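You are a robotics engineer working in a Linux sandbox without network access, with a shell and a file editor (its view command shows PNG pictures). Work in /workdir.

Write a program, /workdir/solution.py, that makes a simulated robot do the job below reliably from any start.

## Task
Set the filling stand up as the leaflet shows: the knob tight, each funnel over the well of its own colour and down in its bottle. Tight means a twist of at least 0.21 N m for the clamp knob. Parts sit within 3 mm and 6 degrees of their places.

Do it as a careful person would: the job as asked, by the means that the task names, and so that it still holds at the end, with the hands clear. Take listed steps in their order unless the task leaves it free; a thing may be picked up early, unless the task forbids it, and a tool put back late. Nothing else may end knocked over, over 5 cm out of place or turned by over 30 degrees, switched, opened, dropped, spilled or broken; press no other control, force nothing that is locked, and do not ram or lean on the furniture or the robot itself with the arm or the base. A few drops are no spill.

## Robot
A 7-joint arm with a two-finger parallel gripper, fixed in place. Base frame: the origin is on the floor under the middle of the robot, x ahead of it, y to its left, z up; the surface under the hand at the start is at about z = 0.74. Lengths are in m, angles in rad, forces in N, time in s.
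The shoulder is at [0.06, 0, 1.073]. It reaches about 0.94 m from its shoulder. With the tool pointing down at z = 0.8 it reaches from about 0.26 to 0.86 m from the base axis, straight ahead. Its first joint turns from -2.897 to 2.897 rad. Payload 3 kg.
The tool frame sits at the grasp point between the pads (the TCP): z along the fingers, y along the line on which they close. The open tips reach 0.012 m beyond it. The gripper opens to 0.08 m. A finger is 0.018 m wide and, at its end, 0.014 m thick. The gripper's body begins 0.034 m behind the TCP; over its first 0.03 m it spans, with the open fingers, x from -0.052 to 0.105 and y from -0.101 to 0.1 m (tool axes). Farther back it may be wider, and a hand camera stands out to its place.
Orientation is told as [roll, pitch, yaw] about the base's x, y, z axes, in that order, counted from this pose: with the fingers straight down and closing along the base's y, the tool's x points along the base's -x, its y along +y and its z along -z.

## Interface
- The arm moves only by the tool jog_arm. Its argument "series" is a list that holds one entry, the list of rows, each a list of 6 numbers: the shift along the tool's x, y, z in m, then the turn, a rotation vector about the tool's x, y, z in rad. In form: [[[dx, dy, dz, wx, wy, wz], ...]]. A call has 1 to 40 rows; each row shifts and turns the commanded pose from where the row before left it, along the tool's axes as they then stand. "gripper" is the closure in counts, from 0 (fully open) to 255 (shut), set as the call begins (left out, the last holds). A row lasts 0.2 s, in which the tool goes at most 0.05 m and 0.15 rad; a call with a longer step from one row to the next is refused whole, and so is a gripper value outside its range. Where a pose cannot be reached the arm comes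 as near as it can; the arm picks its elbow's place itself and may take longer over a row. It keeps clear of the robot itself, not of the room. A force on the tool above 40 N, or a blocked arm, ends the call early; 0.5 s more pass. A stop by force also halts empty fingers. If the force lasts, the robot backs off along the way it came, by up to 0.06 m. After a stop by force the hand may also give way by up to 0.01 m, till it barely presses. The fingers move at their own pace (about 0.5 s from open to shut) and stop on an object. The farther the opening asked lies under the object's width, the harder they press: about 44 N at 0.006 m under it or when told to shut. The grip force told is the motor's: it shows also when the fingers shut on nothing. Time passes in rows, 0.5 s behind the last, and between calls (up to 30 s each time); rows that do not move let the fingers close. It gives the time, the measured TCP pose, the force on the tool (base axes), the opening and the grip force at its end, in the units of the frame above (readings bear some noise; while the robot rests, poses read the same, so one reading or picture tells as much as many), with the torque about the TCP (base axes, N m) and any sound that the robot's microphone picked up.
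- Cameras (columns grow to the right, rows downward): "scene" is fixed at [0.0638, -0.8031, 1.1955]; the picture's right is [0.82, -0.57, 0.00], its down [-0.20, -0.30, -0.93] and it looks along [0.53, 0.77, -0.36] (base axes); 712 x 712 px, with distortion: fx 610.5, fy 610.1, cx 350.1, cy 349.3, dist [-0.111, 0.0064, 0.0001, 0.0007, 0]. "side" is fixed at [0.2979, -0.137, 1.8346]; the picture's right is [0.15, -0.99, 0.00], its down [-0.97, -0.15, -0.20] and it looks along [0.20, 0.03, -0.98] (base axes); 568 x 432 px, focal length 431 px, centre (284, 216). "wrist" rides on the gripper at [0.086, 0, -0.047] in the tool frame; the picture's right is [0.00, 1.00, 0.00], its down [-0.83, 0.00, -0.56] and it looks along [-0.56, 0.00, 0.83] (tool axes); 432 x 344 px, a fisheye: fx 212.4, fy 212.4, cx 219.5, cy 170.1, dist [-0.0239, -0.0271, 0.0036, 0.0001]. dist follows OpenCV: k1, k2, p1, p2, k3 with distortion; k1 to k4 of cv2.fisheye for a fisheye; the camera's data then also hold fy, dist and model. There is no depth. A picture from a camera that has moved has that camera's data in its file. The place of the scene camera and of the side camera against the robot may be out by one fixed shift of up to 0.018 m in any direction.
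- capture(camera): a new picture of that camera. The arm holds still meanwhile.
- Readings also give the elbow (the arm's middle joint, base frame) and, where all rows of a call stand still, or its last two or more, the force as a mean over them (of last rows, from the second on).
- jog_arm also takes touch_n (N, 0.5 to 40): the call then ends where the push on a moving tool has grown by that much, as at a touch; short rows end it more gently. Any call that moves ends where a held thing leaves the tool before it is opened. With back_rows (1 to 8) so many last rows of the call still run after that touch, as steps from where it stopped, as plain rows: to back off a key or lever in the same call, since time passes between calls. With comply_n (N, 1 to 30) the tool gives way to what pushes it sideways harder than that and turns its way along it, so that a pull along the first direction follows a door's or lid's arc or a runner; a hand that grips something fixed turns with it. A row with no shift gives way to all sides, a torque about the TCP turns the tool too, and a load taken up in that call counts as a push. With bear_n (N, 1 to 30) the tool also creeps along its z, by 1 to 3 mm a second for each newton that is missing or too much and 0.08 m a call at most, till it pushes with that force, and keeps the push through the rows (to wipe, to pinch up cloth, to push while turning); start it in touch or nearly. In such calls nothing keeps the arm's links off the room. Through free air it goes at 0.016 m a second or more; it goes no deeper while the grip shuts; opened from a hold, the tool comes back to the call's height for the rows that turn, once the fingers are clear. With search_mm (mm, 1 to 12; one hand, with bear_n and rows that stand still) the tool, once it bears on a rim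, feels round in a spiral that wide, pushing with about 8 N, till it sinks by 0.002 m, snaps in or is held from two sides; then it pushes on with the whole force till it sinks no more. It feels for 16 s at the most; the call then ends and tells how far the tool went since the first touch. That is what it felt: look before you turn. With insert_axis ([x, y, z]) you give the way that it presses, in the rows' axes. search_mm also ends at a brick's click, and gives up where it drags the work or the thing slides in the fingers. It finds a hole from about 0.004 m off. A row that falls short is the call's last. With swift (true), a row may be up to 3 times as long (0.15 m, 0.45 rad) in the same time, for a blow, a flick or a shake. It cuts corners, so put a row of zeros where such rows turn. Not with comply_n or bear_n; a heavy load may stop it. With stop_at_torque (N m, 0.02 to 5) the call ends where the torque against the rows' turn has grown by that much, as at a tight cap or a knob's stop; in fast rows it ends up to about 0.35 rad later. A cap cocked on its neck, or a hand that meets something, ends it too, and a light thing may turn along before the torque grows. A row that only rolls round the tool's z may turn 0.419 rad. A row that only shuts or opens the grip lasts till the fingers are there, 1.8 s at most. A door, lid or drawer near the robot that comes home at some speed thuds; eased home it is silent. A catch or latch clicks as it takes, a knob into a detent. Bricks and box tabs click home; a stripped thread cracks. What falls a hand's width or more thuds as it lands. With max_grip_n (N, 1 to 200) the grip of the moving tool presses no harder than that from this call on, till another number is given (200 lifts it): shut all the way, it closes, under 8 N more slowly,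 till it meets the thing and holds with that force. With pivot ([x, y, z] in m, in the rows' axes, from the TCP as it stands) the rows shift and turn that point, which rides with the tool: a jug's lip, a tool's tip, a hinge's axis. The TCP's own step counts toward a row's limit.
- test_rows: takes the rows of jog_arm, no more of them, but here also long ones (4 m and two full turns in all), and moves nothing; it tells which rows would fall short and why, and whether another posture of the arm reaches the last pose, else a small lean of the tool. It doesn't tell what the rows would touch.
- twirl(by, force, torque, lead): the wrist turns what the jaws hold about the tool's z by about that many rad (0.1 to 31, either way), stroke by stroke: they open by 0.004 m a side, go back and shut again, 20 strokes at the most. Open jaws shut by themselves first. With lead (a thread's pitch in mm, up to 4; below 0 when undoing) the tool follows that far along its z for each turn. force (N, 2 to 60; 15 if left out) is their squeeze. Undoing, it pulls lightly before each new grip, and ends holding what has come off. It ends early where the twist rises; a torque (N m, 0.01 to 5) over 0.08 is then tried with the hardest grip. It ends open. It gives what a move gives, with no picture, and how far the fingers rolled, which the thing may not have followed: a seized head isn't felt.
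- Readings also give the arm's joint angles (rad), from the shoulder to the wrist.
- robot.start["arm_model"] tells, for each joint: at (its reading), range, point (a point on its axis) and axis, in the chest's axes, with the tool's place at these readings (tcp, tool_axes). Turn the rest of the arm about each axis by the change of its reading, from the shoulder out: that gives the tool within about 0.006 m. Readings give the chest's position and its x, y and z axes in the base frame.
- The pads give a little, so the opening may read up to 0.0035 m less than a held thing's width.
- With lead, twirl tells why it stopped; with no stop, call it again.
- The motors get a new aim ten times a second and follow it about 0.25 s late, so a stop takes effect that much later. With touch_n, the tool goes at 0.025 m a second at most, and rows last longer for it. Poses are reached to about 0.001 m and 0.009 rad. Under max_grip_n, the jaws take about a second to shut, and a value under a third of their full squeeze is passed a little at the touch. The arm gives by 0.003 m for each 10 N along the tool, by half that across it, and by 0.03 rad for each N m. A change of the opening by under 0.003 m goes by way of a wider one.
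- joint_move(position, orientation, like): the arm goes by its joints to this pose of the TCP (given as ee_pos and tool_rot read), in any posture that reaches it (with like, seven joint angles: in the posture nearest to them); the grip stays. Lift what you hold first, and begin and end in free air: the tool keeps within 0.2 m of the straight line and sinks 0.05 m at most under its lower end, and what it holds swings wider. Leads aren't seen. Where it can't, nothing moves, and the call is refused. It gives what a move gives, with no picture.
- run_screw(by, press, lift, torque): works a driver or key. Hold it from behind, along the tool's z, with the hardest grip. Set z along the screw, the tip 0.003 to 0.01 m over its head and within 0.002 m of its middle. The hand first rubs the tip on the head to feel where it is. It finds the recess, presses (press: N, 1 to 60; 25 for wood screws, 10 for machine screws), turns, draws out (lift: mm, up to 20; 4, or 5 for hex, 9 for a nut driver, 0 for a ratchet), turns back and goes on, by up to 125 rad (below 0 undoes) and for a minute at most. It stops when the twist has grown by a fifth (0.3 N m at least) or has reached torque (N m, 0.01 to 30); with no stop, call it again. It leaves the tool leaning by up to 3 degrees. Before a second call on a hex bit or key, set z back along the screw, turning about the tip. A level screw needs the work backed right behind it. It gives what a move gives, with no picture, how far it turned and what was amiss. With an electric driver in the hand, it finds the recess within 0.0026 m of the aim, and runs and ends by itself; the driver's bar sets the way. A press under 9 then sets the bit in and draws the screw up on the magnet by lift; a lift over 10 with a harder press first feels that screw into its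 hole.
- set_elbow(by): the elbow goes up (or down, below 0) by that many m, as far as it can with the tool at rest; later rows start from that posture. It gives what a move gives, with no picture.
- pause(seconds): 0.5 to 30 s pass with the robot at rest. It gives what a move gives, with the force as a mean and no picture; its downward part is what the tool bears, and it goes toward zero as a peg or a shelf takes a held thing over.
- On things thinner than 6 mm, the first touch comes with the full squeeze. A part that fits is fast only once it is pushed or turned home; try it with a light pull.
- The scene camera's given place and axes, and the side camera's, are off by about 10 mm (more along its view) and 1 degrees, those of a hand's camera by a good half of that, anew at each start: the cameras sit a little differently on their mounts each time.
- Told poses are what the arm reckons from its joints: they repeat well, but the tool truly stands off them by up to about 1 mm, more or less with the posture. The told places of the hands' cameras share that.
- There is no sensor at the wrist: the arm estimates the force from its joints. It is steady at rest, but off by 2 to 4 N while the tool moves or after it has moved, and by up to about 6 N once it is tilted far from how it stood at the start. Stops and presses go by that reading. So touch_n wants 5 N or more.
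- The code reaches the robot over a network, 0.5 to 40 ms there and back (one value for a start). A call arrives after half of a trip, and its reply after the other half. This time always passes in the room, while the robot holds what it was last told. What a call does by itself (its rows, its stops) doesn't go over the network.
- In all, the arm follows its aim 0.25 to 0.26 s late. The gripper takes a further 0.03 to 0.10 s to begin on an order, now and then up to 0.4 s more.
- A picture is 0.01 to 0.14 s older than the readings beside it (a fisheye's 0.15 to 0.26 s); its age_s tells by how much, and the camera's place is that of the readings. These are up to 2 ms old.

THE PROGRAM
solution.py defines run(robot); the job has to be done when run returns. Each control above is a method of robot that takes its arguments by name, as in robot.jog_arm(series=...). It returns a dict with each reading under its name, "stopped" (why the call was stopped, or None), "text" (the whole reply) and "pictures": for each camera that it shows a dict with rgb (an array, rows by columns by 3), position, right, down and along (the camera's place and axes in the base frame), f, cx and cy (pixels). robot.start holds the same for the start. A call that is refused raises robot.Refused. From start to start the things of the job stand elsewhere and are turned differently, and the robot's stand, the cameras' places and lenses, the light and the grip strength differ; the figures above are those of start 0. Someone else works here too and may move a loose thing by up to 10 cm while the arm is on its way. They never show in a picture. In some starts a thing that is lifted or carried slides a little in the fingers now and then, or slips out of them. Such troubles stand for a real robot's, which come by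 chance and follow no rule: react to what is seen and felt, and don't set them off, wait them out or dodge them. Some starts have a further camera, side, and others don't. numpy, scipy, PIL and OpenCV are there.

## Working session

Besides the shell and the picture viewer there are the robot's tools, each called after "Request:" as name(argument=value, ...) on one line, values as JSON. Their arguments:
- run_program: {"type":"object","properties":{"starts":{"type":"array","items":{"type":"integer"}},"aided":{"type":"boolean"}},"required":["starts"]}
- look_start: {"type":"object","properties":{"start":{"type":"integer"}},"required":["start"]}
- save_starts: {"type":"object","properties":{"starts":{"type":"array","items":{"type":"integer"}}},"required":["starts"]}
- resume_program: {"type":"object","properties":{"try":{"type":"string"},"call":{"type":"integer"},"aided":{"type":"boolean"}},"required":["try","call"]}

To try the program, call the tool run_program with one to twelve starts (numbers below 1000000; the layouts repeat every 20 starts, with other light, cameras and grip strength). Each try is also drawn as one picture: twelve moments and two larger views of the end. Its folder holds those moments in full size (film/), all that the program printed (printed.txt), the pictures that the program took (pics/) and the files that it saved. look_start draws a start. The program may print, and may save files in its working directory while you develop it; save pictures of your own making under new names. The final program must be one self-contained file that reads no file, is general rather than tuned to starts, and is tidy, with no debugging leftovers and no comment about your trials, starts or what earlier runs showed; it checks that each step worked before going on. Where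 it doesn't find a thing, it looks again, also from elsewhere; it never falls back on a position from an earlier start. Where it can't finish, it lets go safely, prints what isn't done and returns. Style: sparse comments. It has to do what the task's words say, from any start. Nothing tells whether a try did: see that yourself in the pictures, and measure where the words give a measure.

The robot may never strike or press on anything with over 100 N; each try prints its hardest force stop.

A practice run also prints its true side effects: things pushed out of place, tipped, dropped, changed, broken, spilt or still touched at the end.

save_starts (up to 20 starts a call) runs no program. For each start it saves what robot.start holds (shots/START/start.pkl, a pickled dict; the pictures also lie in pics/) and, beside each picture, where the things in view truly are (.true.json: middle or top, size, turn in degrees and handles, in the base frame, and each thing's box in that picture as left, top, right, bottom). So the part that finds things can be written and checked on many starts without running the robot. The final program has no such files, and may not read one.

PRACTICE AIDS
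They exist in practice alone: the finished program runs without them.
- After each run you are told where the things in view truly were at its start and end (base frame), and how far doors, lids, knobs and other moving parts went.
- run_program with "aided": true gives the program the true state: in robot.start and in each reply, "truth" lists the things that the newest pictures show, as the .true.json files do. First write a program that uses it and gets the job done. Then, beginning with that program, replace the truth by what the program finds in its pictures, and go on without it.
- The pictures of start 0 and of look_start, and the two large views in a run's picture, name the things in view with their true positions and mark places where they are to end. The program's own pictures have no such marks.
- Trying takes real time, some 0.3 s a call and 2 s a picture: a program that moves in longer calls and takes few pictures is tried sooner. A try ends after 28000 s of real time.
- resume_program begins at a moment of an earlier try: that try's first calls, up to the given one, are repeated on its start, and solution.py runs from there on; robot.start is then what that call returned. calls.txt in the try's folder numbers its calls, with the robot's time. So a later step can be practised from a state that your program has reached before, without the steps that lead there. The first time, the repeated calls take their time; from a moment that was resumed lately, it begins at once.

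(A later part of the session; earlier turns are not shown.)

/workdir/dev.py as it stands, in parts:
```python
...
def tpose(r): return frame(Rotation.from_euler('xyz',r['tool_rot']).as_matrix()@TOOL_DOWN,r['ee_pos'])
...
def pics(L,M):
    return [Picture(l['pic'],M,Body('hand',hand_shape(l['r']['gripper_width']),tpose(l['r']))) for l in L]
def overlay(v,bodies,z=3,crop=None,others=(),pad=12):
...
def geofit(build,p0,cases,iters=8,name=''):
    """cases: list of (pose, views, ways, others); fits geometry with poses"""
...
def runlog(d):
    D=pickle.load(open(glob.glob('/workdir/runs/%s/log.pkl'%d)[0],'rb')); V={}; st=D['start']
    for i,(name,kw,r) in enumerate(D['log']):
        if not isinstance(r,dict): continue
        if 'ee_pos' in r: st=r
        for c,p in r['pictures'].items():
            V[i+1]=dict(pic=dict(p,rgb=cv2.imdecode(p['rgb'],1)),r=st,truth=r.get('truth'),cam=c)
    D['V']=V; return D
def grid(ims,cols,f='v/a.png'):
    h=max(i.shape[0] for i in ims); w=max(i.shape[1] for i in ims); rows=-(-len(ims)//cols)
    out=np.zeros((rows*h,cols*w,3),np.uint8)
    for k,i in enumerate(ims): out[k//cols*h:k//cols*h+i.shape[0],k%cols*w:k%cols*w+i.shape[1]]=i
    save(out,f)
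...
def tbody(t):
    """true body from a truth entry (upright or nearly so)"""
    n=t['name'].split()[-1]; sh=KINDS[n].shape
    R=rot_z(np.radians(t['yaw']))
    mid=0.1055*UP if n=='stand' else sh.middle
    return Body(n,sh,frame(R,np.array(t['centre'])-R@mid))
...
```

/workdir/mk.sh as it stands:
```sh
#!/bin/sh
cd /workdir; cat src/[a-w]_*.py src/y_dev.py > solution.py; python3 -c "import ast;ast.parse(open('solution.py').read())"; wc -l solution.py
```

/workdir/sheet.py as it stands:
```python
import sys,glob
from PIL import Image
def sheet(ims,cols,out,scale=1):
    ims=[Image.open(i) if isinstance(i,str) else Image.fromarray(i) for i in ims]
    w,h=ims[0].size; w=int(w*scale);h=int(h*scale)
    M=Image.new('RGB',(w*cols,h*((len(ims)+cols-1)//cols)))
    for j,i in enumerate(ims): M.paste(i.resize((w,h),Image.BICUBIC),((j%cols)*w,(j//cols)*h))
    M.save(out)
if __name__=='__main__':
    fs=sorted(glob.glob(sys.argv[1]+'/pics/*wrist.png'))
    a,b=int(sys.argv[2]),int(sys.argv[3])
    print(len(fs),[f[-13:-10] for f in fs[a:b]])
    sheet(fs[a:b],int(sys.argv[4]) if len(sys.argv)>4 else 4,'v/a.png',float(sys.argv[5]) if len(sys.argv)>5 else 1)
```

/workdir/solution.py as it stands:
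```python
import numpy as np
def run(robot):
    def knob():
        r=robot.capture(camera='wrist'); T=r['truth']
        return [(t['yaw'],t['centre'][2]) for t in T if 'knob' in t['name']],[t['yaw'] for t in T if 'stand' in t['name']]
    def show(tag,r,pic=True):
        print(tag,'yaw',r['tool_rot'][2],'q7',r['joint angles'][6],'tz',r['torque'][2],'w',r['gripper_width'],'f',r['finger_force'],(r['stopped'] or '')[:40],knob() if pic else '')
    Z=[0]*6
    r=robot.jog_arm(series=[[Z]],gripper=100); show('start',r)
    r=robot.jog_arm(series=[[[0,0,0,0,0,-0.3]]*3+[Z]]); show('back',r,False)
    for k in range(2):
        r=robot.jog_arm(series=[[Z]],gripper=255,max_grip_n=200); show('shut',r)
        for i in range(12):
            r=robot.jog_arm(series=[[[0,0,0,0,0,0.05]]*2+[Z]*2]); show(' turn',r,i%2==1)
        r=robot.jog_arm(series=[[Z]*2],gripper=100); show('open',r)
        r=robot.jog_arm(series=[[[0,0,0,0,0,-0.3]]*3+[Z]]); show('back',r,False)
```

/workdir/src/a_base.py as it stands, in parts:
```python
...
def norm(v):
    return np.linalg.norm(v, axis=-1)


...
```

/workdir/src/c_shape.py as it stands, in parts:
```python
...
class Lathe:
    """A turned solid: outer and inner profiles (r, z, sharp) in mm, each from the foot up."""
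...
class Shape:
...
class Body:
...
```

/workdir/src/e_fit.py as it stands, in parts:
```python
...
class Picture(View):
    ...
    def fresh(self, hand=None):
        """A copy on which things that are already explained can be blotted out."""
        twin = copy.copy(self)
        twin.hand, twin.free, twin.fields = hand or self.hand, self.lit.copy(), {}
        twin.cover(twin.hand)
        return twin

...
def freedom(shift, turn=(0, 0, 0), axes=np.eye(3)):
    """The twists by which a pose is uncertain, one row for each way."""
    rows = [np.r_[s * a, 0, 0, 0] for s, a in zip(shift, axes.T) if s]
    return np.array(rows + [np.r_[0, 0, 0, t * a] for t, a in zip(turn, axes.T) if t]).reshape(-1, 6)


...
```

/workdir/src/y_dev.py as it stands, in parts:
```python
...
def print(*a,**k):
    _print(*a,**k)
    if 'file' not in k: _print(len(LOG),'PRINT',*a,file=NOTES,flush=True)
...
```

```bash
cd /workdir && cat src/j_plan.py; cat dev.py ed.py nt.sh t36.py
```

```text
def grasps_across(width, lo, hi, leans, floor=-99, ceiling=999, balance=None, slide=0, final=True):
    """Many grasps across the stretch from lo to hi of a part's axis (mm, degrees); the pads keep
    between floor and ceiling. Gives their tool poses in the part's frame, widths, flaws and `final`."""
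    rng, n = np.random.default_rng(0), 16000
    plain = np.meshgrid(np.arange(-135, 136, 15), np.arange(0, 360, 15), np.linspace(lo - 5, hi + 5, 11), [0], [0])
    wild = (rng.uniform(-150, 150, n), rng.uniform(0, 360, n), rng.uniform(lo - 9, hi + 9, n),
            rng.uniform(-8, 8, n), rng.uniform(-slide, slide, n))
    lean, turn, h, x, along = (np.r_[a.ravel(), b] for a, b in zip(plain, wild))
    c, s = np.cos(np.radians(lean)), np.sin(np.radians(lean))
    t = np.linspace(lo, hi, hi - lo + 1)[:, None] - h
    u, w = x * c + t * s, x * s - t * c
    overlap = ((np.abs(u) <= 6) & (w >= -6) & (w <= 9)).sum(0)
    below, above = np.where(c > 0, 12, -9) * c + 9 * np.abs(s), np.where(c > 0, 9, -12) * c + 9 * np.abs(s)
    k = (overlap > 3) & (h - below > floor) & (h + above < ceiling) & (np.abs(lean) >= leans[0]) & (np.abs(lean) <= leans[1])
    flaw = np.maximum(1 - overlap / 10, 0) + 0.04 * np.abs(x) + 0.008 * np.abs(along)
    flaw += 0.003 * np.abs(h - (lo + hi) / 2) if balance is None else 0.015 * np.abs(h - balance)
    tools = frame(rot_z(np.radians(np.round(turn / 180) * 180 if slide else turn))) @ \
        frame(rot(np.outer(np.radians(lean), [0, 1, 0])) @ TOOL_DOWN, np.c_[x + along, 0 * x, h] / 1000)
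    return tools[k], np.full(k.sum(), width / 1000), flaw[k], np.full(k.sum(), final)


GRASPS = {name: [np.concatenate(column) for column in zip(*bands)] for name, bands in {
    "bottle": [grasps_across(26, 129, 154, (0, 100), floor=128),
               grasps_across(49, 6, 106, (40, 140), balance=70, final=False)],
    "bridge": [grasps_across(52, 0, 10, (0, 50), slide=50)],
    "knob": [grasps_across(31, 6, 18, (0, 150), floor=0)],
    "funnel": [grasps_across(58, 51, 80, (0, 150)),
               grasps_across(11, 2, 28, (40, 150), ceiling=30, balance=55, final=False)],
    "cup": [grasps_across(54.6, 21, 33, (0, 150), floor=21.5)]}.items()}
RESTS = {"bottle": (0, SIDE), "bridge": (0,), "knob": (0,), "funnel": (1.27,), "cup": (0, 1.35)}


def lean_cost(tools):
    lean = np.arccos(np.clip(-tools[..., 2, 2], -1, 1))
    return np.where(lean < 1.7, 0.3 * lean + 0.4 * lean ** 2, np.inf)


def squared(part, pose, heading):
    """The same pose of a turned part, with its x axis in the upright plane through its axis."""
    if part.name == "bridge":
        return pose
    axis = pose[:3, 2]
    y = unit(np.cross(axis, rot_z(heading)[:, 0] if abs(axis[2]) > 0.999 else UP))
    return frame(np.c_[np.cross(y, axis), y, axis], pose[:3, 3])


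class Stance:
    """The tool at a part that lies at `pose`, the shifts by which it leaves, and the posture at their end."""

    def __init__(self, cost, pose, tool, way, q, width, opening):
        self.cost, self.pose, self.tool, self.way, self.q = cost, pose, tool, way, q
        self.width, self.opening, self.grasp, self.entered = width, opening, inv(pose) @ tool, False


class Goal:
    """Where a part is to go: down into a seat from `rise` over it, or just onto the table."""

    def __init__(self, pose, rise=None, fixture=()):
        self.pose, self.rise, self.fixture = pose, rise, fixture


class Planner:
    def __init__(self, kin, scene):
        self.kin, self.scene = kin, scene
        p, a = kin.point, kin.axis
        wrist = np.array([(0, -0.005), (0, 0.04), (0, 0.08), (-0.06, 0.08), (-0.11, 0.06), (-0.16, 0.025)])
        self.links = [(3, np.array([p[3], p[4] - 0.34 * a[4], p[4] - 0.27 * a[4], p[4] - 0.2 * a[4]]), 0.065),
                      (4, p[4] + wrist @ a[4:6], 0.054),
                      (5, kin.tool[:3, 3] - np.outer([0.2, 0.24], kin.tool[:3, 2]), 0.05)]

    def heading(self, P):
        return np.arctan2(P[..., 1] - self.kin.shoulder[1], P[..., 0] - self.kin.shoulder[0])

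    def postures(self, tools, swivel=0.0):
        q = np.tile([0, 0.3, 0, 1.9, 0, 0.9, 0.0], (len(tools), 1))
        q[:, 0], q[:, 2] = self.heading(tools[:, :3, 3] - 0.2 * tools[:, :3, 2]) - 0.6 * swivel, swivel
        R = np.swapaxes(self.kin.fk(q)[:, :3, :3], 1, 2) @ tools[:, :3, :3]
        middle = (self.kin.lo[6] + self.kin.hi[6]) / 2
        q[:, 6] = middle + wrap(np.arctan2(R[:, 1, 0] - R[:, 0, 1], R[:, 0, 0] + R[:, 1, 1]) - middle)
        return self.kin.ik(tools, q, margin=0.1)

    @staticmethod
    def stretch(elbow):
        return np.where(elbow > 0.58, 2 * np.maximum(1.15 - elbow, 0) ** 2, np.inf)

    def least_stretch(self, tools):
        """The stretch of the arm for these tool poses at best, from the lengths of its links alone."""
        d = tools[:, :3, 3] - 0.207 * tools[:, :3, 2] - self.kin.shoulder
        axial = (d * tools[:, :3, 2]).sum(1)
        far = np.hypot(axial, np.sqrt(np.maximum((d * d).sum(1) - axial ** 2, 0)) - 0.088)
        return self.stretch(0.467 + 2 * np.arccos(np.minimum(far / 0.7194, 1)))

    def strain(self, q):
        room = np.minimum(q - self.kin.lo, self.kin.hi - q)
        return 6 * (np.maximum(0.4 - room, 0) ** 2).sum(-1) + self.stretch(q[..., 3])

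    def link_gap(self, q, skip=()):
        chain = self.kin.chain(q)
        P = np.concatenate([apply(chain[k], points) for k, points, _ in self.links], -2)
        radii = np.concatenate([np.full(len(points), r) for _, points, r in self.links])
        return self.scene.clearance(P, radii, skip)

    def gap(self, q, load, skip=()):
        return np.minimum(self.link_gap(q, skip), self.scene.gap(self.kin.fk(q), load, skip))

    def hand_gap(self, part, pose, tools, openings):
        """The hand's room towards the part itself, and towards everything else."""
        hand = hand_balls(openings)
        P = apply(tools, hand[..., :3])
        return (part.at(pose).sdf(P) - hand[..., 3]).min(-1), self.scene.clearance(P, hand[..., 3], [part], 0.015)

    def openings(self, part, pose, tools, widths):
        """How far the fingers can open at each tool pose, and a price for tight quarters."""
        cost, opening = np.full(len(tools), np.inf), np.zeros(len(tools))
        k = np.flatnonzero(self.scene.gap(tools, PALM[PALM[:, 3] > 0.013], [part], 0.002) > 0.0015)
        for spare, price in ((0.009, 0.5), (0.014, 0.2), (0.022, 0)):
            k = k[np.minimum(*self.hand_gap(part, pose, tools[k], widths[k] + spare)) > 0.0015]
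            room, raised = (self.hand_gap(part, pose, shifted(tools[k], z * UP), widths[k] + spare)[1] for z in (0, 0.012))
            tight = price + 1.6 * (1 - raised / 0.015) ** 2 + 150 * np.maximum(0.004 - room, 0)
            opening[k] = np.where(tight < cost[k], widths[k] + spare, opening[k])
            cost[k] = np.minimum(cost[k], tight)
        k = np.flatnonzero(cost < np.inf)
        cost[k[self.hand_gap(part, pose, tools[k], widths[k])[0] < -0.0012]] = np.inf
        return cost, opening

    def stances(self, part, goal, tools, widths, prior):
        """The usable ones of the tool poses at the part, were it at the goal, with the cheapest first."""
        cost, opening = self.openings(part, goal.pose, tools, widths)
        cost += prior
        k = np.argsort(cost)[:np.isfinite(cost).sum()]
        k = np.r_[k[:30], k[30::len(k) // 30 + 1]]
        back = unit(UP - tools[:, :3, 2] + 1e-6)
        ways = np.stack([0 * back + 0.02 * UP, 0.02 * UP + 0.08 * back if goal.rise is None else 0 * back + goal.rise * UP], 1)
        stops = [0 * back] + [ways[:, 0] + s * (ways[:, 1] - ways[:, 0]) for s in np.linspace(0, 1, 6)]
        load, skip = part_balls(part.shape, goal.pose), [part, *goal.fixture]
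        sunk = min(0.002, self.scene.gap(np.eye(4), load, skip) - 0.001)
        for shifts in stops[1:]:
            k = k[np.minimum(*self.hand_gap(part, goal.pose, shifted(tools[k], shifts[k]), opening[k])) > 0.0015]
            k = k[self.scene.gap(frame(None, shifts[k]), load, skip, 0.01) > sunk]
        found = []
        for swivels in ((0,), (-1.3, -0.7, 0.7, 1.3)):
            i, swivel = np.repeat(k, len(swivels)), np.tile(swivels, len(k))
            q, ok = self.postures(tools[i], swivel)
            extra = np.zeros(len(i))
            for shifts in stops[::2]:
                i, q, extra, swivel = i[ok], q[ok], extra[ok], swivel[ok]
                q, ok = self.kin.ik(shifted(tools[i], shifts[i]), q, margin=0.08, steps=15)
                room = self.link_gap(q, [part])
                extra = np.maximum(extra, self.strain(q) + np.maximum(1 - room / 0.04, 0) + 0.3 * np.abs(swivel))
                ok &= (room > 0.01) & (extra < np.inf)
            found += [Stance(cost[j] + e, goal.pose, tools[j], ways[j], posture, widths[j], opening[j])
                      for j, posture, e in zip(i[ok], q[ok], extra[ok])]
            if not len(k) or any(s.cost < cost[k].min() + 0.5 for s in found):
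                break
        return sorted(found, key=lambda s: s.cost)

    def placing(self, part, goal, grasp, width):
        """The stances for bringing the part to the goal in this grasp, turned any way that makes no odds."""
        turns = frame(rot_z(np.radians(np.arange(0, 360, 180 if part.name == "bridge" else 10))))
        tools = squared(part, goal.pose, self.heading(goal.pose[:3, 3])) @ turns @ grasp
        tools = tools[np.isfinite(lean_cost(tools) + self.least_stretch(tools))]
        return self.stances(part, goal, tools, np.full(len(tools), width), lean_cost(tools))

    def picks(self, part, pose, final, effort):
        """Yields a least cost and stances for taking the part up, batch by batch, the likeliest first."""
        grasps, widths, flaws, finals = GRASPS[part.name]
        tools = squared(part, pose, self.heading(pose[:3, 3])) @ grasps
        prior = flaws + lean_cost(tools)
        rank = prior + self.least_stretch(tools) + (np.where(finals, lean_cost(grasps), np.inf) if final else 0)
        rank[apply(tools, hand_balls(0.03)[::7, :3])[..., 2].min(1) < self.scene.level + 0.002] = np.inf
        for k in np.split(np.argsort(rank)[:np.isfinite(rank).sum()], [120, 500, 1400, 3000, 5500, 9000])[:effort]:
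            if len(k):
                yield rank[k[0]], self.stances(part, Goal(pose), tools[k], widths[k], prior[k])

    def transfer(self, part, pose, goals, effort=7):
        """The cheapest way to one of the goals: (cost, stance for the pick, goal)."""
        best, tried = (np.inf, None, None), []
        for least, stances in self.picks(part, pose, goals[0].rise is not None, effort):
            for pick in stances:
                lean = np.arctan2((pick.grasp[:3, 0] * [0, 0, 1]).sum(), -pick.grasp[2, 2])
                mark = np.r_[lean / 0.2, pick.grasp[2, 3] / 0.004]
                if pick.cost + 0.15 < best[0] and len(tried) < 4 * effort and all(norm(mark - m) > 1 for m in tried):
                    tried.append(mark)
                    for goal in goals:
                        place = self.placing(part, goal, pick.grasp, pick.width)
                        if place and pick.cost + place[0].cost < best[0]:
                            best = (pick.cost + place[0].cost, pick, goal)
            if best[0] < least + 0.7:
                break
        return best

    def free_spots(self, part, count):
        """Roomy places on the table within easy reach."""
        P = spread_over(self.scene.table, 0.02, 0.11)
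        room = np.min([b.sdf(P + 0.01 * UP) - 0.06 * (b.name == "stand") for b in self.scene.bodies if b is not part], 0)
        far = norm(P[:, :2] - self.kin.shoulder[:2])
        score, spots = np.minimum(room, 0.15) - 0.4 * np.abs(far - 0.55) - 0.04 * norm(P - part.middle), []
        for k in np.argsort(-score):
            if room[k] > part.shape.reach and len(spots) < count and all(norm(P[k] - s) > 0.1 for s in spots):
                spots.append(P[k])
        return spots

    def rests(self, part):
        """Goals on free table, in the ways in which the part can lie."""
        turns = {tilt: np.radians([0, 45, 90, 135, 180, 225, 270, 315] if tilt else
                                  [0, 45, 90, 135] if part.name == "bridge" else [0]) for tilt in RESTS[part.name]}
        return [Goal(shifted(resting(part.shape, tilt, self.heading(p) + yaw), p + 0.002 * UP))
                for p in self.free_spots(part, 2) for tilt in turns for yaw in turns[tilt]]

    def rest_for(self, part, grasp, width):
        """The handiest place to put the part down as it is held."""
        rests = self.rests(part)
        costs = [min([s.cost for s in self.placing(part, rest, grasp, width)] + [np.inf]) for rest in rests]
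        return rests[np.argmin(costs)]

    def staging(self, part, goals):
        """The cheapest way to a free place on the table from which one of the goals can be reached."""
        picks = []
        for least, stances in self.picks(part, part.pose, False, 7):
            picks = sorted(picks + stances, key=lambda s: s.cost)
            if picks and picks[0].cost < least + 0.7:
                break
        best, onward = (np.inf, None, None), {}
        for pick in picks[:1] + picks[4::len(picks) // 3 + 1]:
            ways = [(s.cost, rest) for rest in self.rests(part) for s in self.placing(part, rest, pick.grasp, pick.width)[:1]]
            for cost, rest in sorted(ways, key=lambda w: w[0])[:6]:
                key = rest.pose.tobytes()
                if key not in onward and pick.cost + cost + 0.5 < best[0]:
                    changed = abs(rest.pose[2, 2] - part.pose[2, 2]) > 0.5
                    onward[key] = min(self.transfer(part, rest.pose, goals, 2)[0] if goals else 0, 8 - 2 * changed)
                if pick.cost + cost + onward.get(key, np.inf) < best[0]:
                    best = (pick.cost + cost + onward[key], pick, rest)
            if best[0] < pick.cost + 3:
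                break
        return best

    def route(self, start, goal, load, skip=()):
        """Postures to go by; the room kept around the arm widens away from both ends."""
        ends = np.array([start, goal])
        tips, gaps = self.kin.fk(ends), np.minimum(self.gap(ends, load, skip), 0.02) - 0.003
        inward = -rot_z(self.heading(tips[:, :3, 3]))[:, :, 0]
        raised = [ends] + [self.kin.ik(shifted(tips, h * UP + r * inward), ends, 0.1)[0]
                           for h, r in ((0.07, 0), (0.14, 0), (0.15, 0.06), (0.26, 0.12))]
        routes = [[start] + [a[0]] * (a is not ends) + [b[1]] * (b is not ends) + [goal] for a in raised for b in raised]
        vias = np.random.default_rng(0).normal(ends.mean(0) - [0, 0.6, 0, 0, 0, 0, 0], 0.4, (40, 7))
        detours = [[start, raised[i % 5][0], np.clip(via, self.kin.lo + 0.2, self.kin.hi - 0.2), raised[i % 5][1], goal]
                   for i, via in enumerate(vias)]
        known = {}

        def clear(a, b, slope, most):
            key = a.tobytes() + b.tobytes()
            if key not in known:
                q = np.linspace(a, b, int(norm((b - a) * [1, 1, 0.7, 0.7, 0.4, 0.4, 0.2]) / 0.025) + 2)
                known[key] = self.gap(q, load, skip), norm(self.kin.fk(q)[:, None, :3, 3] - tips[:, :3, 3])
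            room, away = known[key]
            return (room >= np.minimum((gaps + slope * away).min(1), most)).all()

        for options, slope, most in ((routes, 0.35, 0.07), (routes, 0.1, 0.03), (routes + detours, 0.05, 0.02),
                                     (routes + detours, 0.02, 0.008)):
            for way in sorted(options, key=lambda w: (norm(np.diff(w, axis=0)) + 0.1).sum()):
                if all(clear(a, b, slope, most) for a, b in zip(way, way[1:])):
                    return way[1:]
        return None

    def outlooks(self, body, distance, count, camera, q, load, skip=(), taken=()):
        """Postures from which the camera sees the body well, from different sides."""
        angles = np.stack(np.meshgrid([0, -0.35], np.radians(np.arange(0, 360, 30)), [0, 0.3], [1, 1.3]), -1).reshape(-1, 4)
        R = rot_z(self.heading(body.middle)) @ rot(np.outer(angles[:, 0], [0, 1, 0])) @ rot_z(angles[:, 1]) @ \
            rot(np.outer(angles[:, 2], [0, 1, 0])) @ TOOL_DOWN
        along = R @ camera[:3, 2]
        eyes = body.middle - distance * angles[:, 3:] * along
        tools = frame(R, eyes - R @ camera[:3, 3])
        postures, ok = self.postures(tools)
        cost = np.where(ok & (self.gap(postures, load, skip) > 0.03), self.strain(postures), np.inf)
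        cost += 2 * (angles[:, 3] - 1) + 3 * np.maximum(along[:, 2] + 0.75, 0)
        P, others = apply(body.pose, body.shape.skin(body.shape.reach / 2.5)), self.scene.near(body, 0.1)
        for k in np.flatnonzero(cost < np.inf):
            hidden = [b.hides(eyes[k], P, -0.001) for b in others if b not in skip and not b.shape.clear]
            cost[k] += 2 * np.any(hidden, 0).mean() if hidden else 0
        chosen, taken = [], list(taken)
        for _ in range(count):
            alike = sum(2.5 * np.exp(-(norm(along - d) / 0.55) ** 2) for d in taken)
            total = cost + alike + 0.15 * norm(postures - (chosen[-1] if chosen else q))
            k = np.argmin(total)
            if total[k] < np.inf:
                chosen.append(postures[k])
                taken.append(along[k])
        return chosen
import pickle,glob,time,sys,os,json
for f in sorted(glob.glob('/workdir/src/[a-w]_*.py')): exec(compile(open(f).read(),f,'exec'))
from sheet import sheet
np.set_printoptions(precision=4,suppress=True,linewidth=200)
def load(i):
    f=glob.glob(f'/workdir/runs/00[56]_start{i}/log.pkl')[0] if isinstance(i,int) else i+'/log.pkl'
    return pickle.load(open(f,'rb'))
def tpose(r): return frame(Rotation.from_euler('xyz',r['tool_rot']).as_matrix()@TOOL_DOWN,r['ee_pos'])
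def truth(D,k=None):
    T={}
    for t in D['start']['truth']: T[(t['name'],tuple(t['centre']))]=t
    for l in D['log'][:k]:
        for t in l['truth'] or []: T.setdefault((t['name'],tuple(t['centre'])),t)
    return list(T.values())
M0=frame(rot([-0.0028,0.0047,-0.0078]),[-0.0062,-0.00423,-0.01358])
def rect(v,o,ex,ey,xr,yr,res=0.00025,grid=0.01):
    xs=np.arange(xr[0],xr[1],res); ys=np.arange(yr[1],yr[0],-res)
    P=np.array(o)+xs[None,:,None]*np.array(ex)+ys[:,None,None]*np.array(ey)
    uv=v.project(P).astype(np.float32)
    im=cv2.remap(v.rgb,uv[...,0],uv[...,1],cv2.INTER_CUBIC)
    if grid:
        for gx in np.arange(np.ceil(xr[0]/grid-1e-6),xr[1]/grid):
            for gy in np.arange(np.ceil(yr[0]/grid-1e-6),yr[1]/grid):
                c=(int(round((gx*grid-xr[0])/res)),int(round((yr[1]-gy*grid)/res)))
                cv2.drawMarker(im,c,(255,0,255) if gx==0 or gy==0 else (0,255,255),cv2.MARKER_CROSS,5,1)
    return im
def save(im,f='v/a.png'): cv2.imwrite(f,im[...,::-1])
def pics(L,M):
    return [Picture(l['pic'],M,Body('hand',hand_shape(l['r']['gripper_width']),tpose(l['r']))) for l in L]
def overlay(v,bodies,z=3,crop=None,others=(),pad=12):
    im=cv2.resize(v.rgb,None,fx=z,fy=z,interpolation=cv2.INTER_CUBIC); U=[]
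    for b in bodies:
        P,D=v.outline(b,[o for o in others if o is not b]); uv=(v.project(P)+0.5)*z-0.5; U.append(uv)
        for u in uv: cv2.circle(im,(int(round(u[0]*4)),int(round(u[1]*4))),4 if z>2 else 1,(255,0,255),-1,cv2.LINE_AA,2)
    if crop:
        U=np.concatenate(U)
        if not len(U): return np.zeros((crop,crop,3),np.uint8)
        c=(U.min(0)+U.max(0))/2; s=(U.max(0)-U.min(0)).max()+pad*z
        A=np.array([[crop/s,0,crop/2-c[0]*crop/s],[0,crop/s,crop/2-c[1]*crop/s]])
        im=cv2.warpAffine(cv2.resize(v.rgb,None,fx=z,fy=z,interpolation=cv2.INTER_CUBIC),A,(crop,crop),flags=cv2.INTER_LINEAR)
        for u in U@A[:,:2].T+A[:,2]: cv2.circle(im,(int(round(u[0]*4)),int(round(u[1]*4))),4,(255,0,255),-1,cv2.LINE_AA,2)
    return im
def yawof(T): return np.degrees(np.arctan2(T[1,0],T[0,0]))
def geofit(build,p0,cases,iters=8,name=''):
    """cases: list of (pose, views, ways, others); fits geometry with poses"""
    keys=list(p0); p=np.array([p0[k] for k in keys],float); poses=[c[0] for c in cases]
    def raw(sh,eye):
        cs=[]
        for part,I in zip(sh.parts,sh.inverse):
            P,D=part.edges(apply(I,eye[None])[0]); cs.append((apply(part.pose,P),D@part.pose[:3,:3].T))
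        return join(cs)
    for it in range(iters):
        sp=max(0.9,2.2-0.3*it)
        sh=build(**dict(zip(keys,p))); shs=[build(**dict(zip(keys,p+0.002*np.eye(len(p))[k]))) for k in range(len(p))]
        N=len(p)+sum(len(c[2]) for c in cases); H=np.eye(N)*0.5; g=np.zeros(N); o=len(p)
        for ci,(T0,views,ways,others) in enumerate(cases):
            T=poses[ci]; b=Body('',sh,T)
            for v in views:
                eye=apply(inv(T),v.eye[None])[0]; P,D=raw(sh,eye); W=apply(T,P); D=D@T[:3,:3].T
                k=~sh.hides(eye,P)&v.sees(W,others)&(norm(np.cross(D,unit(W-v.eye)))>0.3)
                R=[raw(s,eye)[0] for s in shs]
                if k.sum()<5 or any(len(r)!=len(P) for r in R): continue
                W,D=W[k],D[k]; uv,n=v.across(W,D); off,st=v.nearest_edge(uv,n,sp,sh.clear)
                J=np.zeros((len(W),N))
                for j,r in enumerate(R): J[:,j]=((v.project(apply(T,r[k]))-uv)*n).sum(-1)/0.002
                flow=ways[:,None,:3]+np.cross(ways[:,None,3:],W-b.middle)
                J[:,o:o+len(ways)]=((v.project(W+0.01*flow)-uv)*n).sum(-1).T/0.01
                w=st/(1+(off/(0.7*sp))**2)**2; H+=J.T@(w[:,None]*J); g+=J.T@(w*off)
            o+=len(ways)
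        x=np.linalg.solve(H,g)*1.3; p+=x[:len(p)]; o=len(p)
        for ci,c in enumerate(cases):
            poses[ci]=nudge(poses[ci],Body('',sh,poses[ci]).middle,x[o:o+len(c[2])]@c[2]); o+=len(c[2])
    sd=np.sqrt(np.diag(np.linalg.inv(H)))[:len(p)]*0.4
    print(name,' '.join('%s=%.2f(%.2f)'%t for t in zip(keys,p,sd)))
    for T,c in list(zip(poses,cases))[:6]: print('   ',(T[:3,3]-c[0][:3,3])*1000,round(yawof(T)-yawof(c[0]),2))
    return build(**dict(zip(keys,p))),poses
def mountfit(cases,M,iters=6,intr=False):
    """cases: [body, views, ways]"""
    allv={id(v):v for c in cases for v in c[1]}.values()
    for it in range(iters):
        sp=max(0.9,3-0.5*it); nm=10 if intr else 6
        N=nm+sum(len(c[2]) for c in cases); H=np.eye(N)*0.5; g=np.zeros(N); o=nm; rs=[]
        for c in cases:
            b,views,ways=c
            for v in views:
                W,D=v.outline(b)
                if len(W)<5: continue
                uv,n=v.across(W,D); off,st=v.nearest_edge(uv,n,sp,b.shape.clear); J=np.zeros((len(W),N))
                for j in range(6):
                    d=np.eye(6)[j]*(0.001 if j<3 else 0.005)*0.01
                    v.remount(M@frame(rot(d[3:]),d[:3])); J[:,j]=((v.project(W)-uv)*n).sum(-1)/0.01
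                v.remount(M)
                if intr:
                    e=uv-v.c; J[:,6]=(e*n).sum(-1)*0.005; J[:,7:9]=n; J[:,9]=(e*n).sum(-1)*(norm(e)/212)**2*0.005
                flow=ways[:,None,:3]+np.cross(ways[:,None,3:],W-b.middle)
                J[:,o:o+len(ways)]=((v.project(W+0.01*flow)-uv)*n).sum(-1).T/0.01
                w=st/(1+(off/(0.7*sp))**2)**2; H+=J.T@(w[:,None]*J); g+=J.T@(w*off); rs.append(np.abs(off[st>0.7]))
            o+=len(ways)
        x=np.linalg.solve(H,g)*1.3; o=nm
        M=M@frame(rot(x[3:6]*0.005),x[:3]*0.001)
        for v in allv:
            v.remount(M)
            if intr: v.f=v.f*(1+0.005*x[6]); v.c=v.c+x[7:9]; v.k[0]+=0.005*x[9]
        for c in cases:
            c[0]=c[0].at(nudge(c[0].pose,c[0].middle,x[o:o+len(c[2])]@c[2])); o+=len(c[2])
    print('mount',M[:3,3]*1000,rotvec(M[:3,:3]),'res',np.median(np.concatenate(rs)),(v.f,v.c,v.k) if intr else '')
    return M
def runlog(d):
    D=pickle.load(open(glob.glob('/workdir/runs/%s/log.pkl'%d)[0],'rb')); V={}; st=D['start']
    for i,(name,kw,r) in enumerate(D['log']):
        if not isinstance(r,dict): continue
        if 'ee_pos' in r: st=r
        for c,p in r['pictures'].items():
            V[i+1]=dict(pic=dict(p,rgb=cv2.imdecode(p['rgb'],1)),r=st,truth=r.get('truth'),cam=c)
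    D['V']=V; return D
def grid(ims,cols,f='v/a.png'):
    h=max(i.shape[0] for i in ims); w=max(i.shape[1] for i in ims); rows=-(-len(ims)//cols)
    out=np.zeros((rows*h,cols*w,3),np.uint8)
    for k,i in enumerate(ims): out[k//cols*h:k//cols*h+i.shape[0],k%cols*w:k%cols*w+i.shape[1]]=i
    save(out,f)
def note(*a): pass
def tbody(t):
    """true body from a truth entry (upright or nearly so)"""
    n=t['name'].split()[-1]; sh=KINDS[n].shape
    R=rot_z(np.radians(t['yaw']))
    mid=0.1055*UP if n=='stand' else sh.middle
    return Body(n,sh,frame(R,np.array(t['centre'])-R@mid))
def runmount(d,D):
    f=glob.glob('/workdir/runs/%s'%d)[0]+'/mount.npy'
    if 'mount' in D: return D['mount']
    if os.path.exists(f): return np.load(f)
    ks=[k for k in sorted(D['V']) if D['V'][k]['cam']=='wrist'][:17]
    vs=pics([D['V'][k] for k in ks],np.eye(4)); M,_=calibrate(vs[:14])
    for v in vs: v.remount(M)
    st=tbody([t for t in D['V'][ks[-1]]['truth'] if 'stand' in t['name']][0])
    M=trim(M,[(on_table(st),vs)]); np.save(f,M); return M
def heldcases(runs,name):
    out=[]
    for d in runs:
        D=runlog(d); V=D['V']
        for k in sorted(V):
            r=V[k]['r']; T=tpose(r)
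            if r['finger_force']>5:
                ts=[t for t in V[k]['truth'] if name in t['name'] and norm(T[:3,3]-t['centre'])<(0.09 if name=='bottle' else 0.035)]
                if ts: out.append((d,k,ts[0],V[k],D['mount']))
    return out
def sub(f,*pairs):
    f='/workdir/src/'+f; s=open(f).read()
    for a,b in pairs:
        assert a in s,(f,a)
        s=s.replace(a,b)
    open(f,'w').write(s)
def between(f,a,b,new):
    f='/workdir/src/'+f; s=open(f).read(); i=s.index(a); j=s.index(b,i) if b else len(s)
    open(f,'w').write(s[:i]+new+s[j:])
#!/bin/sh
# nt.sh run from to
awk -v a=${2:-0} -v b=${3:-99999} '$1>=a && $1<=b' runs/$1/notes.txt | grep -v "stand stand 0.[5-9]\|at grasp\|survey\|pool funnel\|mount\| width\|KEYS the tool" | sed 's/stopped in row \([0-9]*\): the force on the tool changed.*/touch \1/; s/err\[/[/g; s/, / /g' | cut -c1-${4:-150}
from dev import *
runs=['016_start5','016_start6','016_start0']
ims=[]
for name,n in (('funnel',4),('cup',2),('knob',2)):
    C=[c for c in heldcases(runs,name) if c[2]['tilt']<1]
    for c in C[::max(1,len(C)//n)][:n]:
        v=pics([c[3]],c[4])[0]; b=tbody(c[2])
        ims.append(overlay(v,[b],z=3,crop=470))
grid(ims,4)
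```

```bash
cd /workdir && export OMP_NUM_THREADS=1 OPENBLAS_NUM_THREADS=1 && ./mk.sh && cp -r src bak/src_v3 && cat > t37.py <<'E'
from dev import *
runs=['016_start5','016_start6','016_start0','016_start9']
Ds={d:runlog(d) for d in runs}
def cases(name,near=0.3):
    out=[]
    for d,D in Ds.items():
        V=D['V']
        for k in sorted(V):
            if V[k]['cam']!='wrist': continue
            r=V[k]['r']; T=tpose(r)
            for t in V[k]['truth'] or []:
                if t['name'].split()[-1]==name and t['tilt']<1 and norm(T[:3,3]-t['centre'])<near:
                    out.append((d,k,t,V[k],D['mount'],norm(T[:3,3]-t['centre']),r['finger_force']>5))
    return out
if __name__=='__main__':
    for n in ('funnel','cup','knob'):
        C=cases(n,0.12); print(n,len(C),sum(c[6] for c in C)); print(C[0][2])
    C=[c for c in cases('funnel',0.12)]
    ims=[]
    for c in C[::max(1,len(C)//6)][:6]:
        v=pics([c[3]],c[4])[0]; b=tbody(c[2]); ims.append(overlay(v,[b],z=3,crop=620))
    grid(ims,3)
E
python3 t37.py
```

```text
1988 solution.py
funnel 46 29
{'name': 'filling funnel', 'centre': [0.607, -0.254, 0.788], 'size': [0.055, 0.058, 0.08], 'yaw': 175.0, 'tilt': 0, 'foot_top_z': [0.748, 0.828]}
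cup 19 13
{'name': 'strainer cup', 'centre': [0.469, -0.167, 0.756], 'size': [0.056, 0.056, 0.033], 'yaw': 74.0, 'tilt': 0, 'foot_top_z': [0.74, 0.773]}
knob 132 30
{'name': 'clamp knob', 'centre': [0.584, -0.393, 0.757], 'size': [0.03, 0.03, 0.018], 'yaw': 176.0, 'tilt': 0, 'foot_top_z': [0.748, 0.766]}
```

View /workdir/v/a.png

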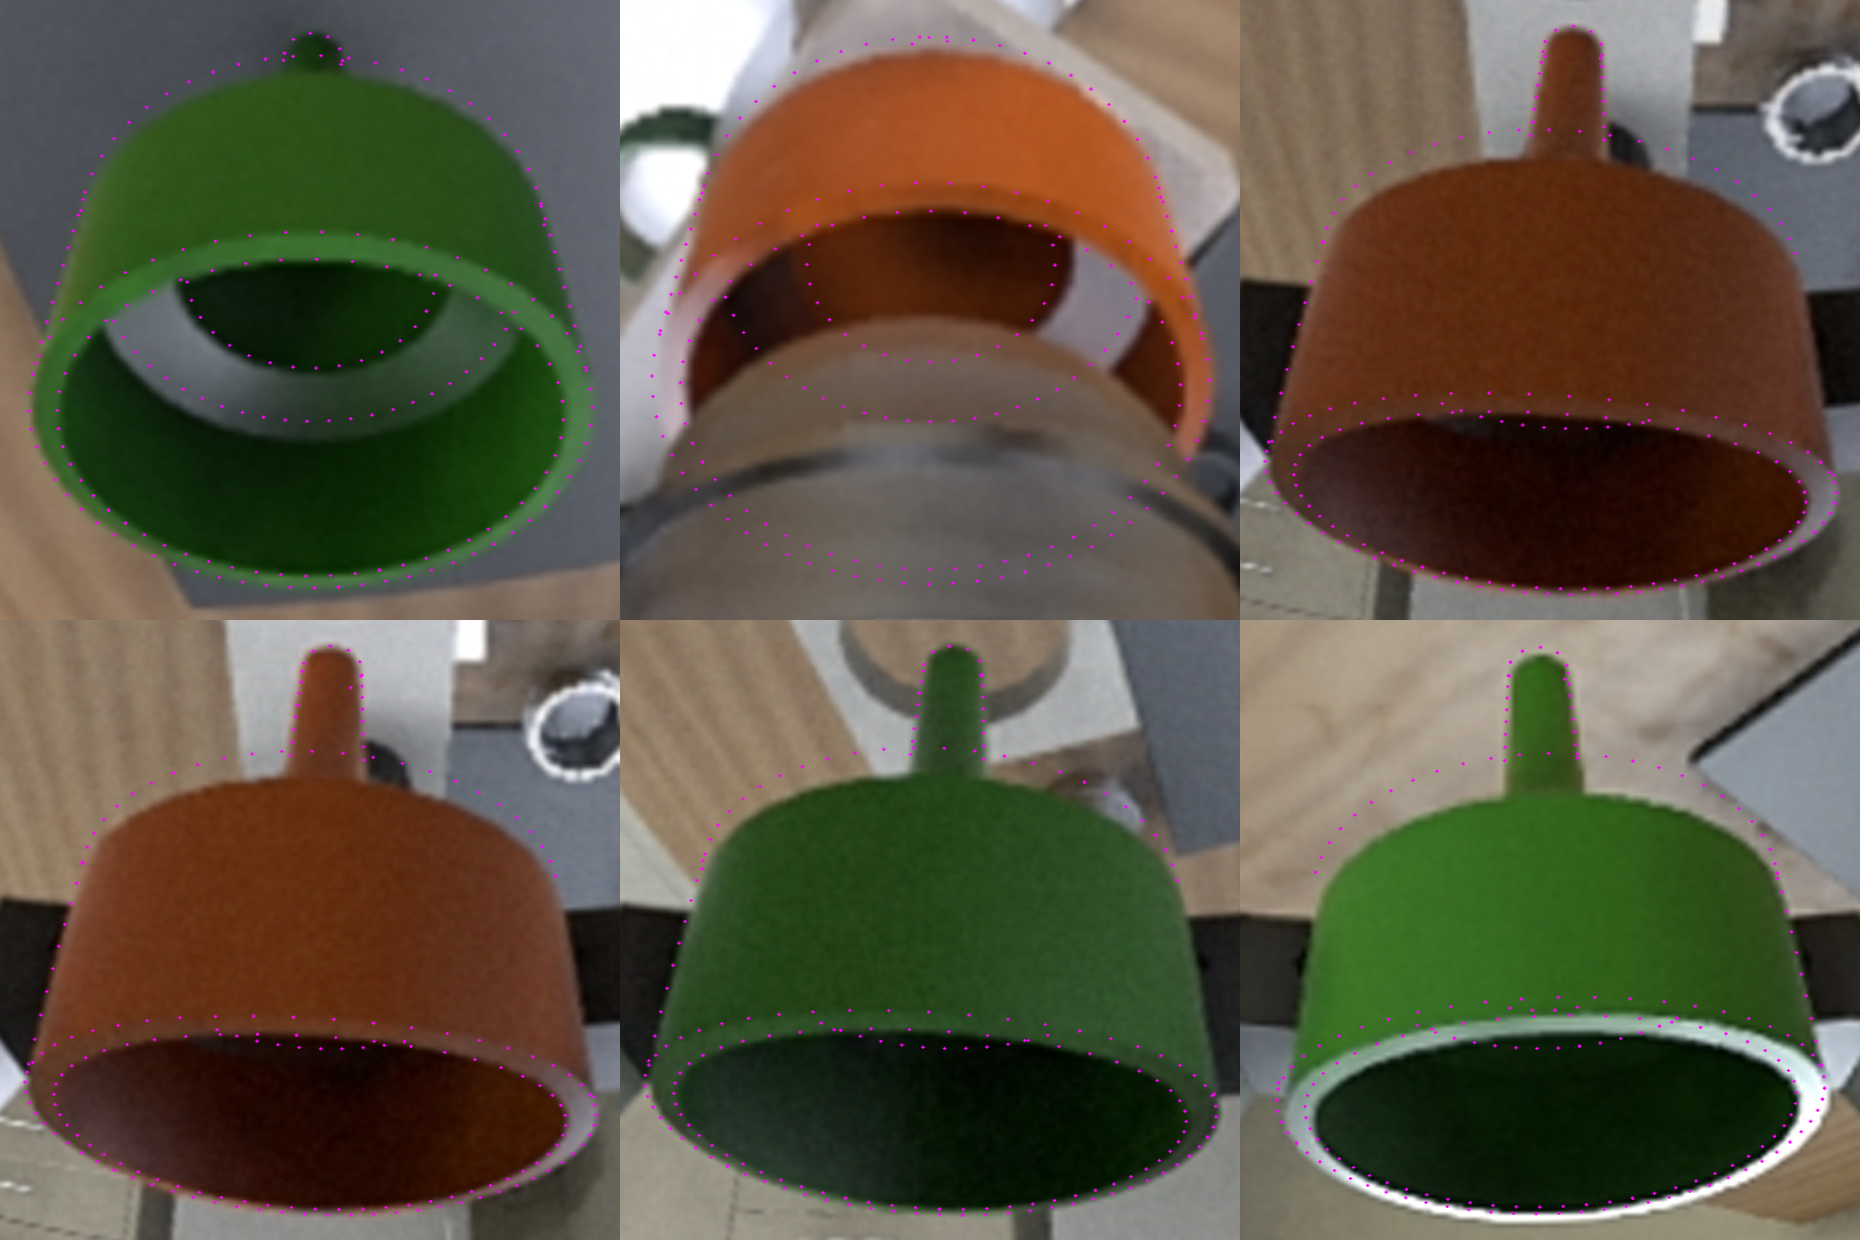

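```bash
cd /workdir && export OMP_NUM_THREADS=1 OPENBLAS_NUM_THREADS=1 && cat > t38.py <<'E'
from t37 import *
def mk(name,near):
    C=cases(name,near); out=[]
    for c in C:
        v=pics([c[3]],c[4])[0]; b=tbody(c[2])
        oth=[tbody(t) for t in c[3]['truth'] if t['name'].split()[-1] in('cup','funnel','bridge') and t is not c[2] and t['tilt']<1 and t['centre']!=c[2]['centre']]
        out.append((b.pose,[v.fresh()],freedom((0.0007,0.0007,0.0005)),oth))
    return out
def funnel(r0,r1,zs,R,top,ri,zi,rc,zc):
    return Shape(Lathe([(r0,0,1),(r1,28.5,0),(18.6,46,0),(18.6,zs,0),(R,zs,1),(R,top,1)],[(3,0,0),(4,31,0),(rc,46,0),(rc,zc,1),(ri,zi,1),(ri,top,1)]))
C=mk('funnel',0.2); print(len(C)); C=C[::2]
sh,poses=geofit(funnel,dict(r0=4.8,r1=5.5,zs=54,R=28.7,top=80,ri=26,zi=57,rc=16,zc=56),C,iters=6,name='funnel')
ims=[overlay(c[1][0],[Body('',sh,T)],z=3,crop=470) for c,T in list(zip(C,poses))[::max(1,len(C)//8)][:8]]
def cup(rf,zf,R,top,ri):
    return Shape(Lathe([(18,0,0),(24.8,6,0),(24.8,zf-1.5,0),(rf,zf-1.5,0),(rf,zf,1),(R,zf,0),(R,top,1)],[(0,0,0),(0,3,0),(22,3,0),(ri,top,1)]))
C=mk('cup',0.2); print(len(C))
sh,poses=geofit(cup,dict(rf=28.5,zf=20.5,R=27,top=33,ri=23.7),C,iters=6,name='cup')
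ims+=[overlay(c[1][0],[Body('',sh,T)],z=3,crop=470) for c,T in list(zip(C,poses))[::max(1,len(C)//4)][:4]]
grid(ims,4)
E
time python3 t38.py
```

```text
191
funnel r0=4.39(0.57) r1=5.42(0.57) zs=54.02(0.57) R=28.89(0.57) top=79.62(0.57) ri=25.77(0.57) zi=58.48(0.57) rc=16.62(0.57) zc=53.60(0.57)
    [-0.0195 -0.5155  0.7187] 0.0
    [ 0.2299  2.1809 -1.0149] 0.0
    [ 0.4803  1.8927 -0.2945] 0.0
    [ 0.678   0.3829 -0.0634] 0.0
    [-0.2678 -0.2404 -0.0361] 0.0
    [ 0.2913 -0.0667  0.3249] 0.0
70
cup rf=29.19(0.02) zf=20.43(0.06) R=27.19(0.01) top=33.48(0.05) ri=23.85(0.01)
    [-0.4387 -0.1618  0.2536] 0.0
    [-1.1245  0.9012  0.603 ] 0.0
    [-0.8156  0.5634  0.6627] 0.0
    [-0.5384  0.9227  0.2269] 0.0
    [ 0.3424  0.5838 -0.7999] 0.0
    [-0.4636  0.7485  0.1981] 0.0
real	0m14.463s
user	0m14.101s
sys	0m0.380s
```

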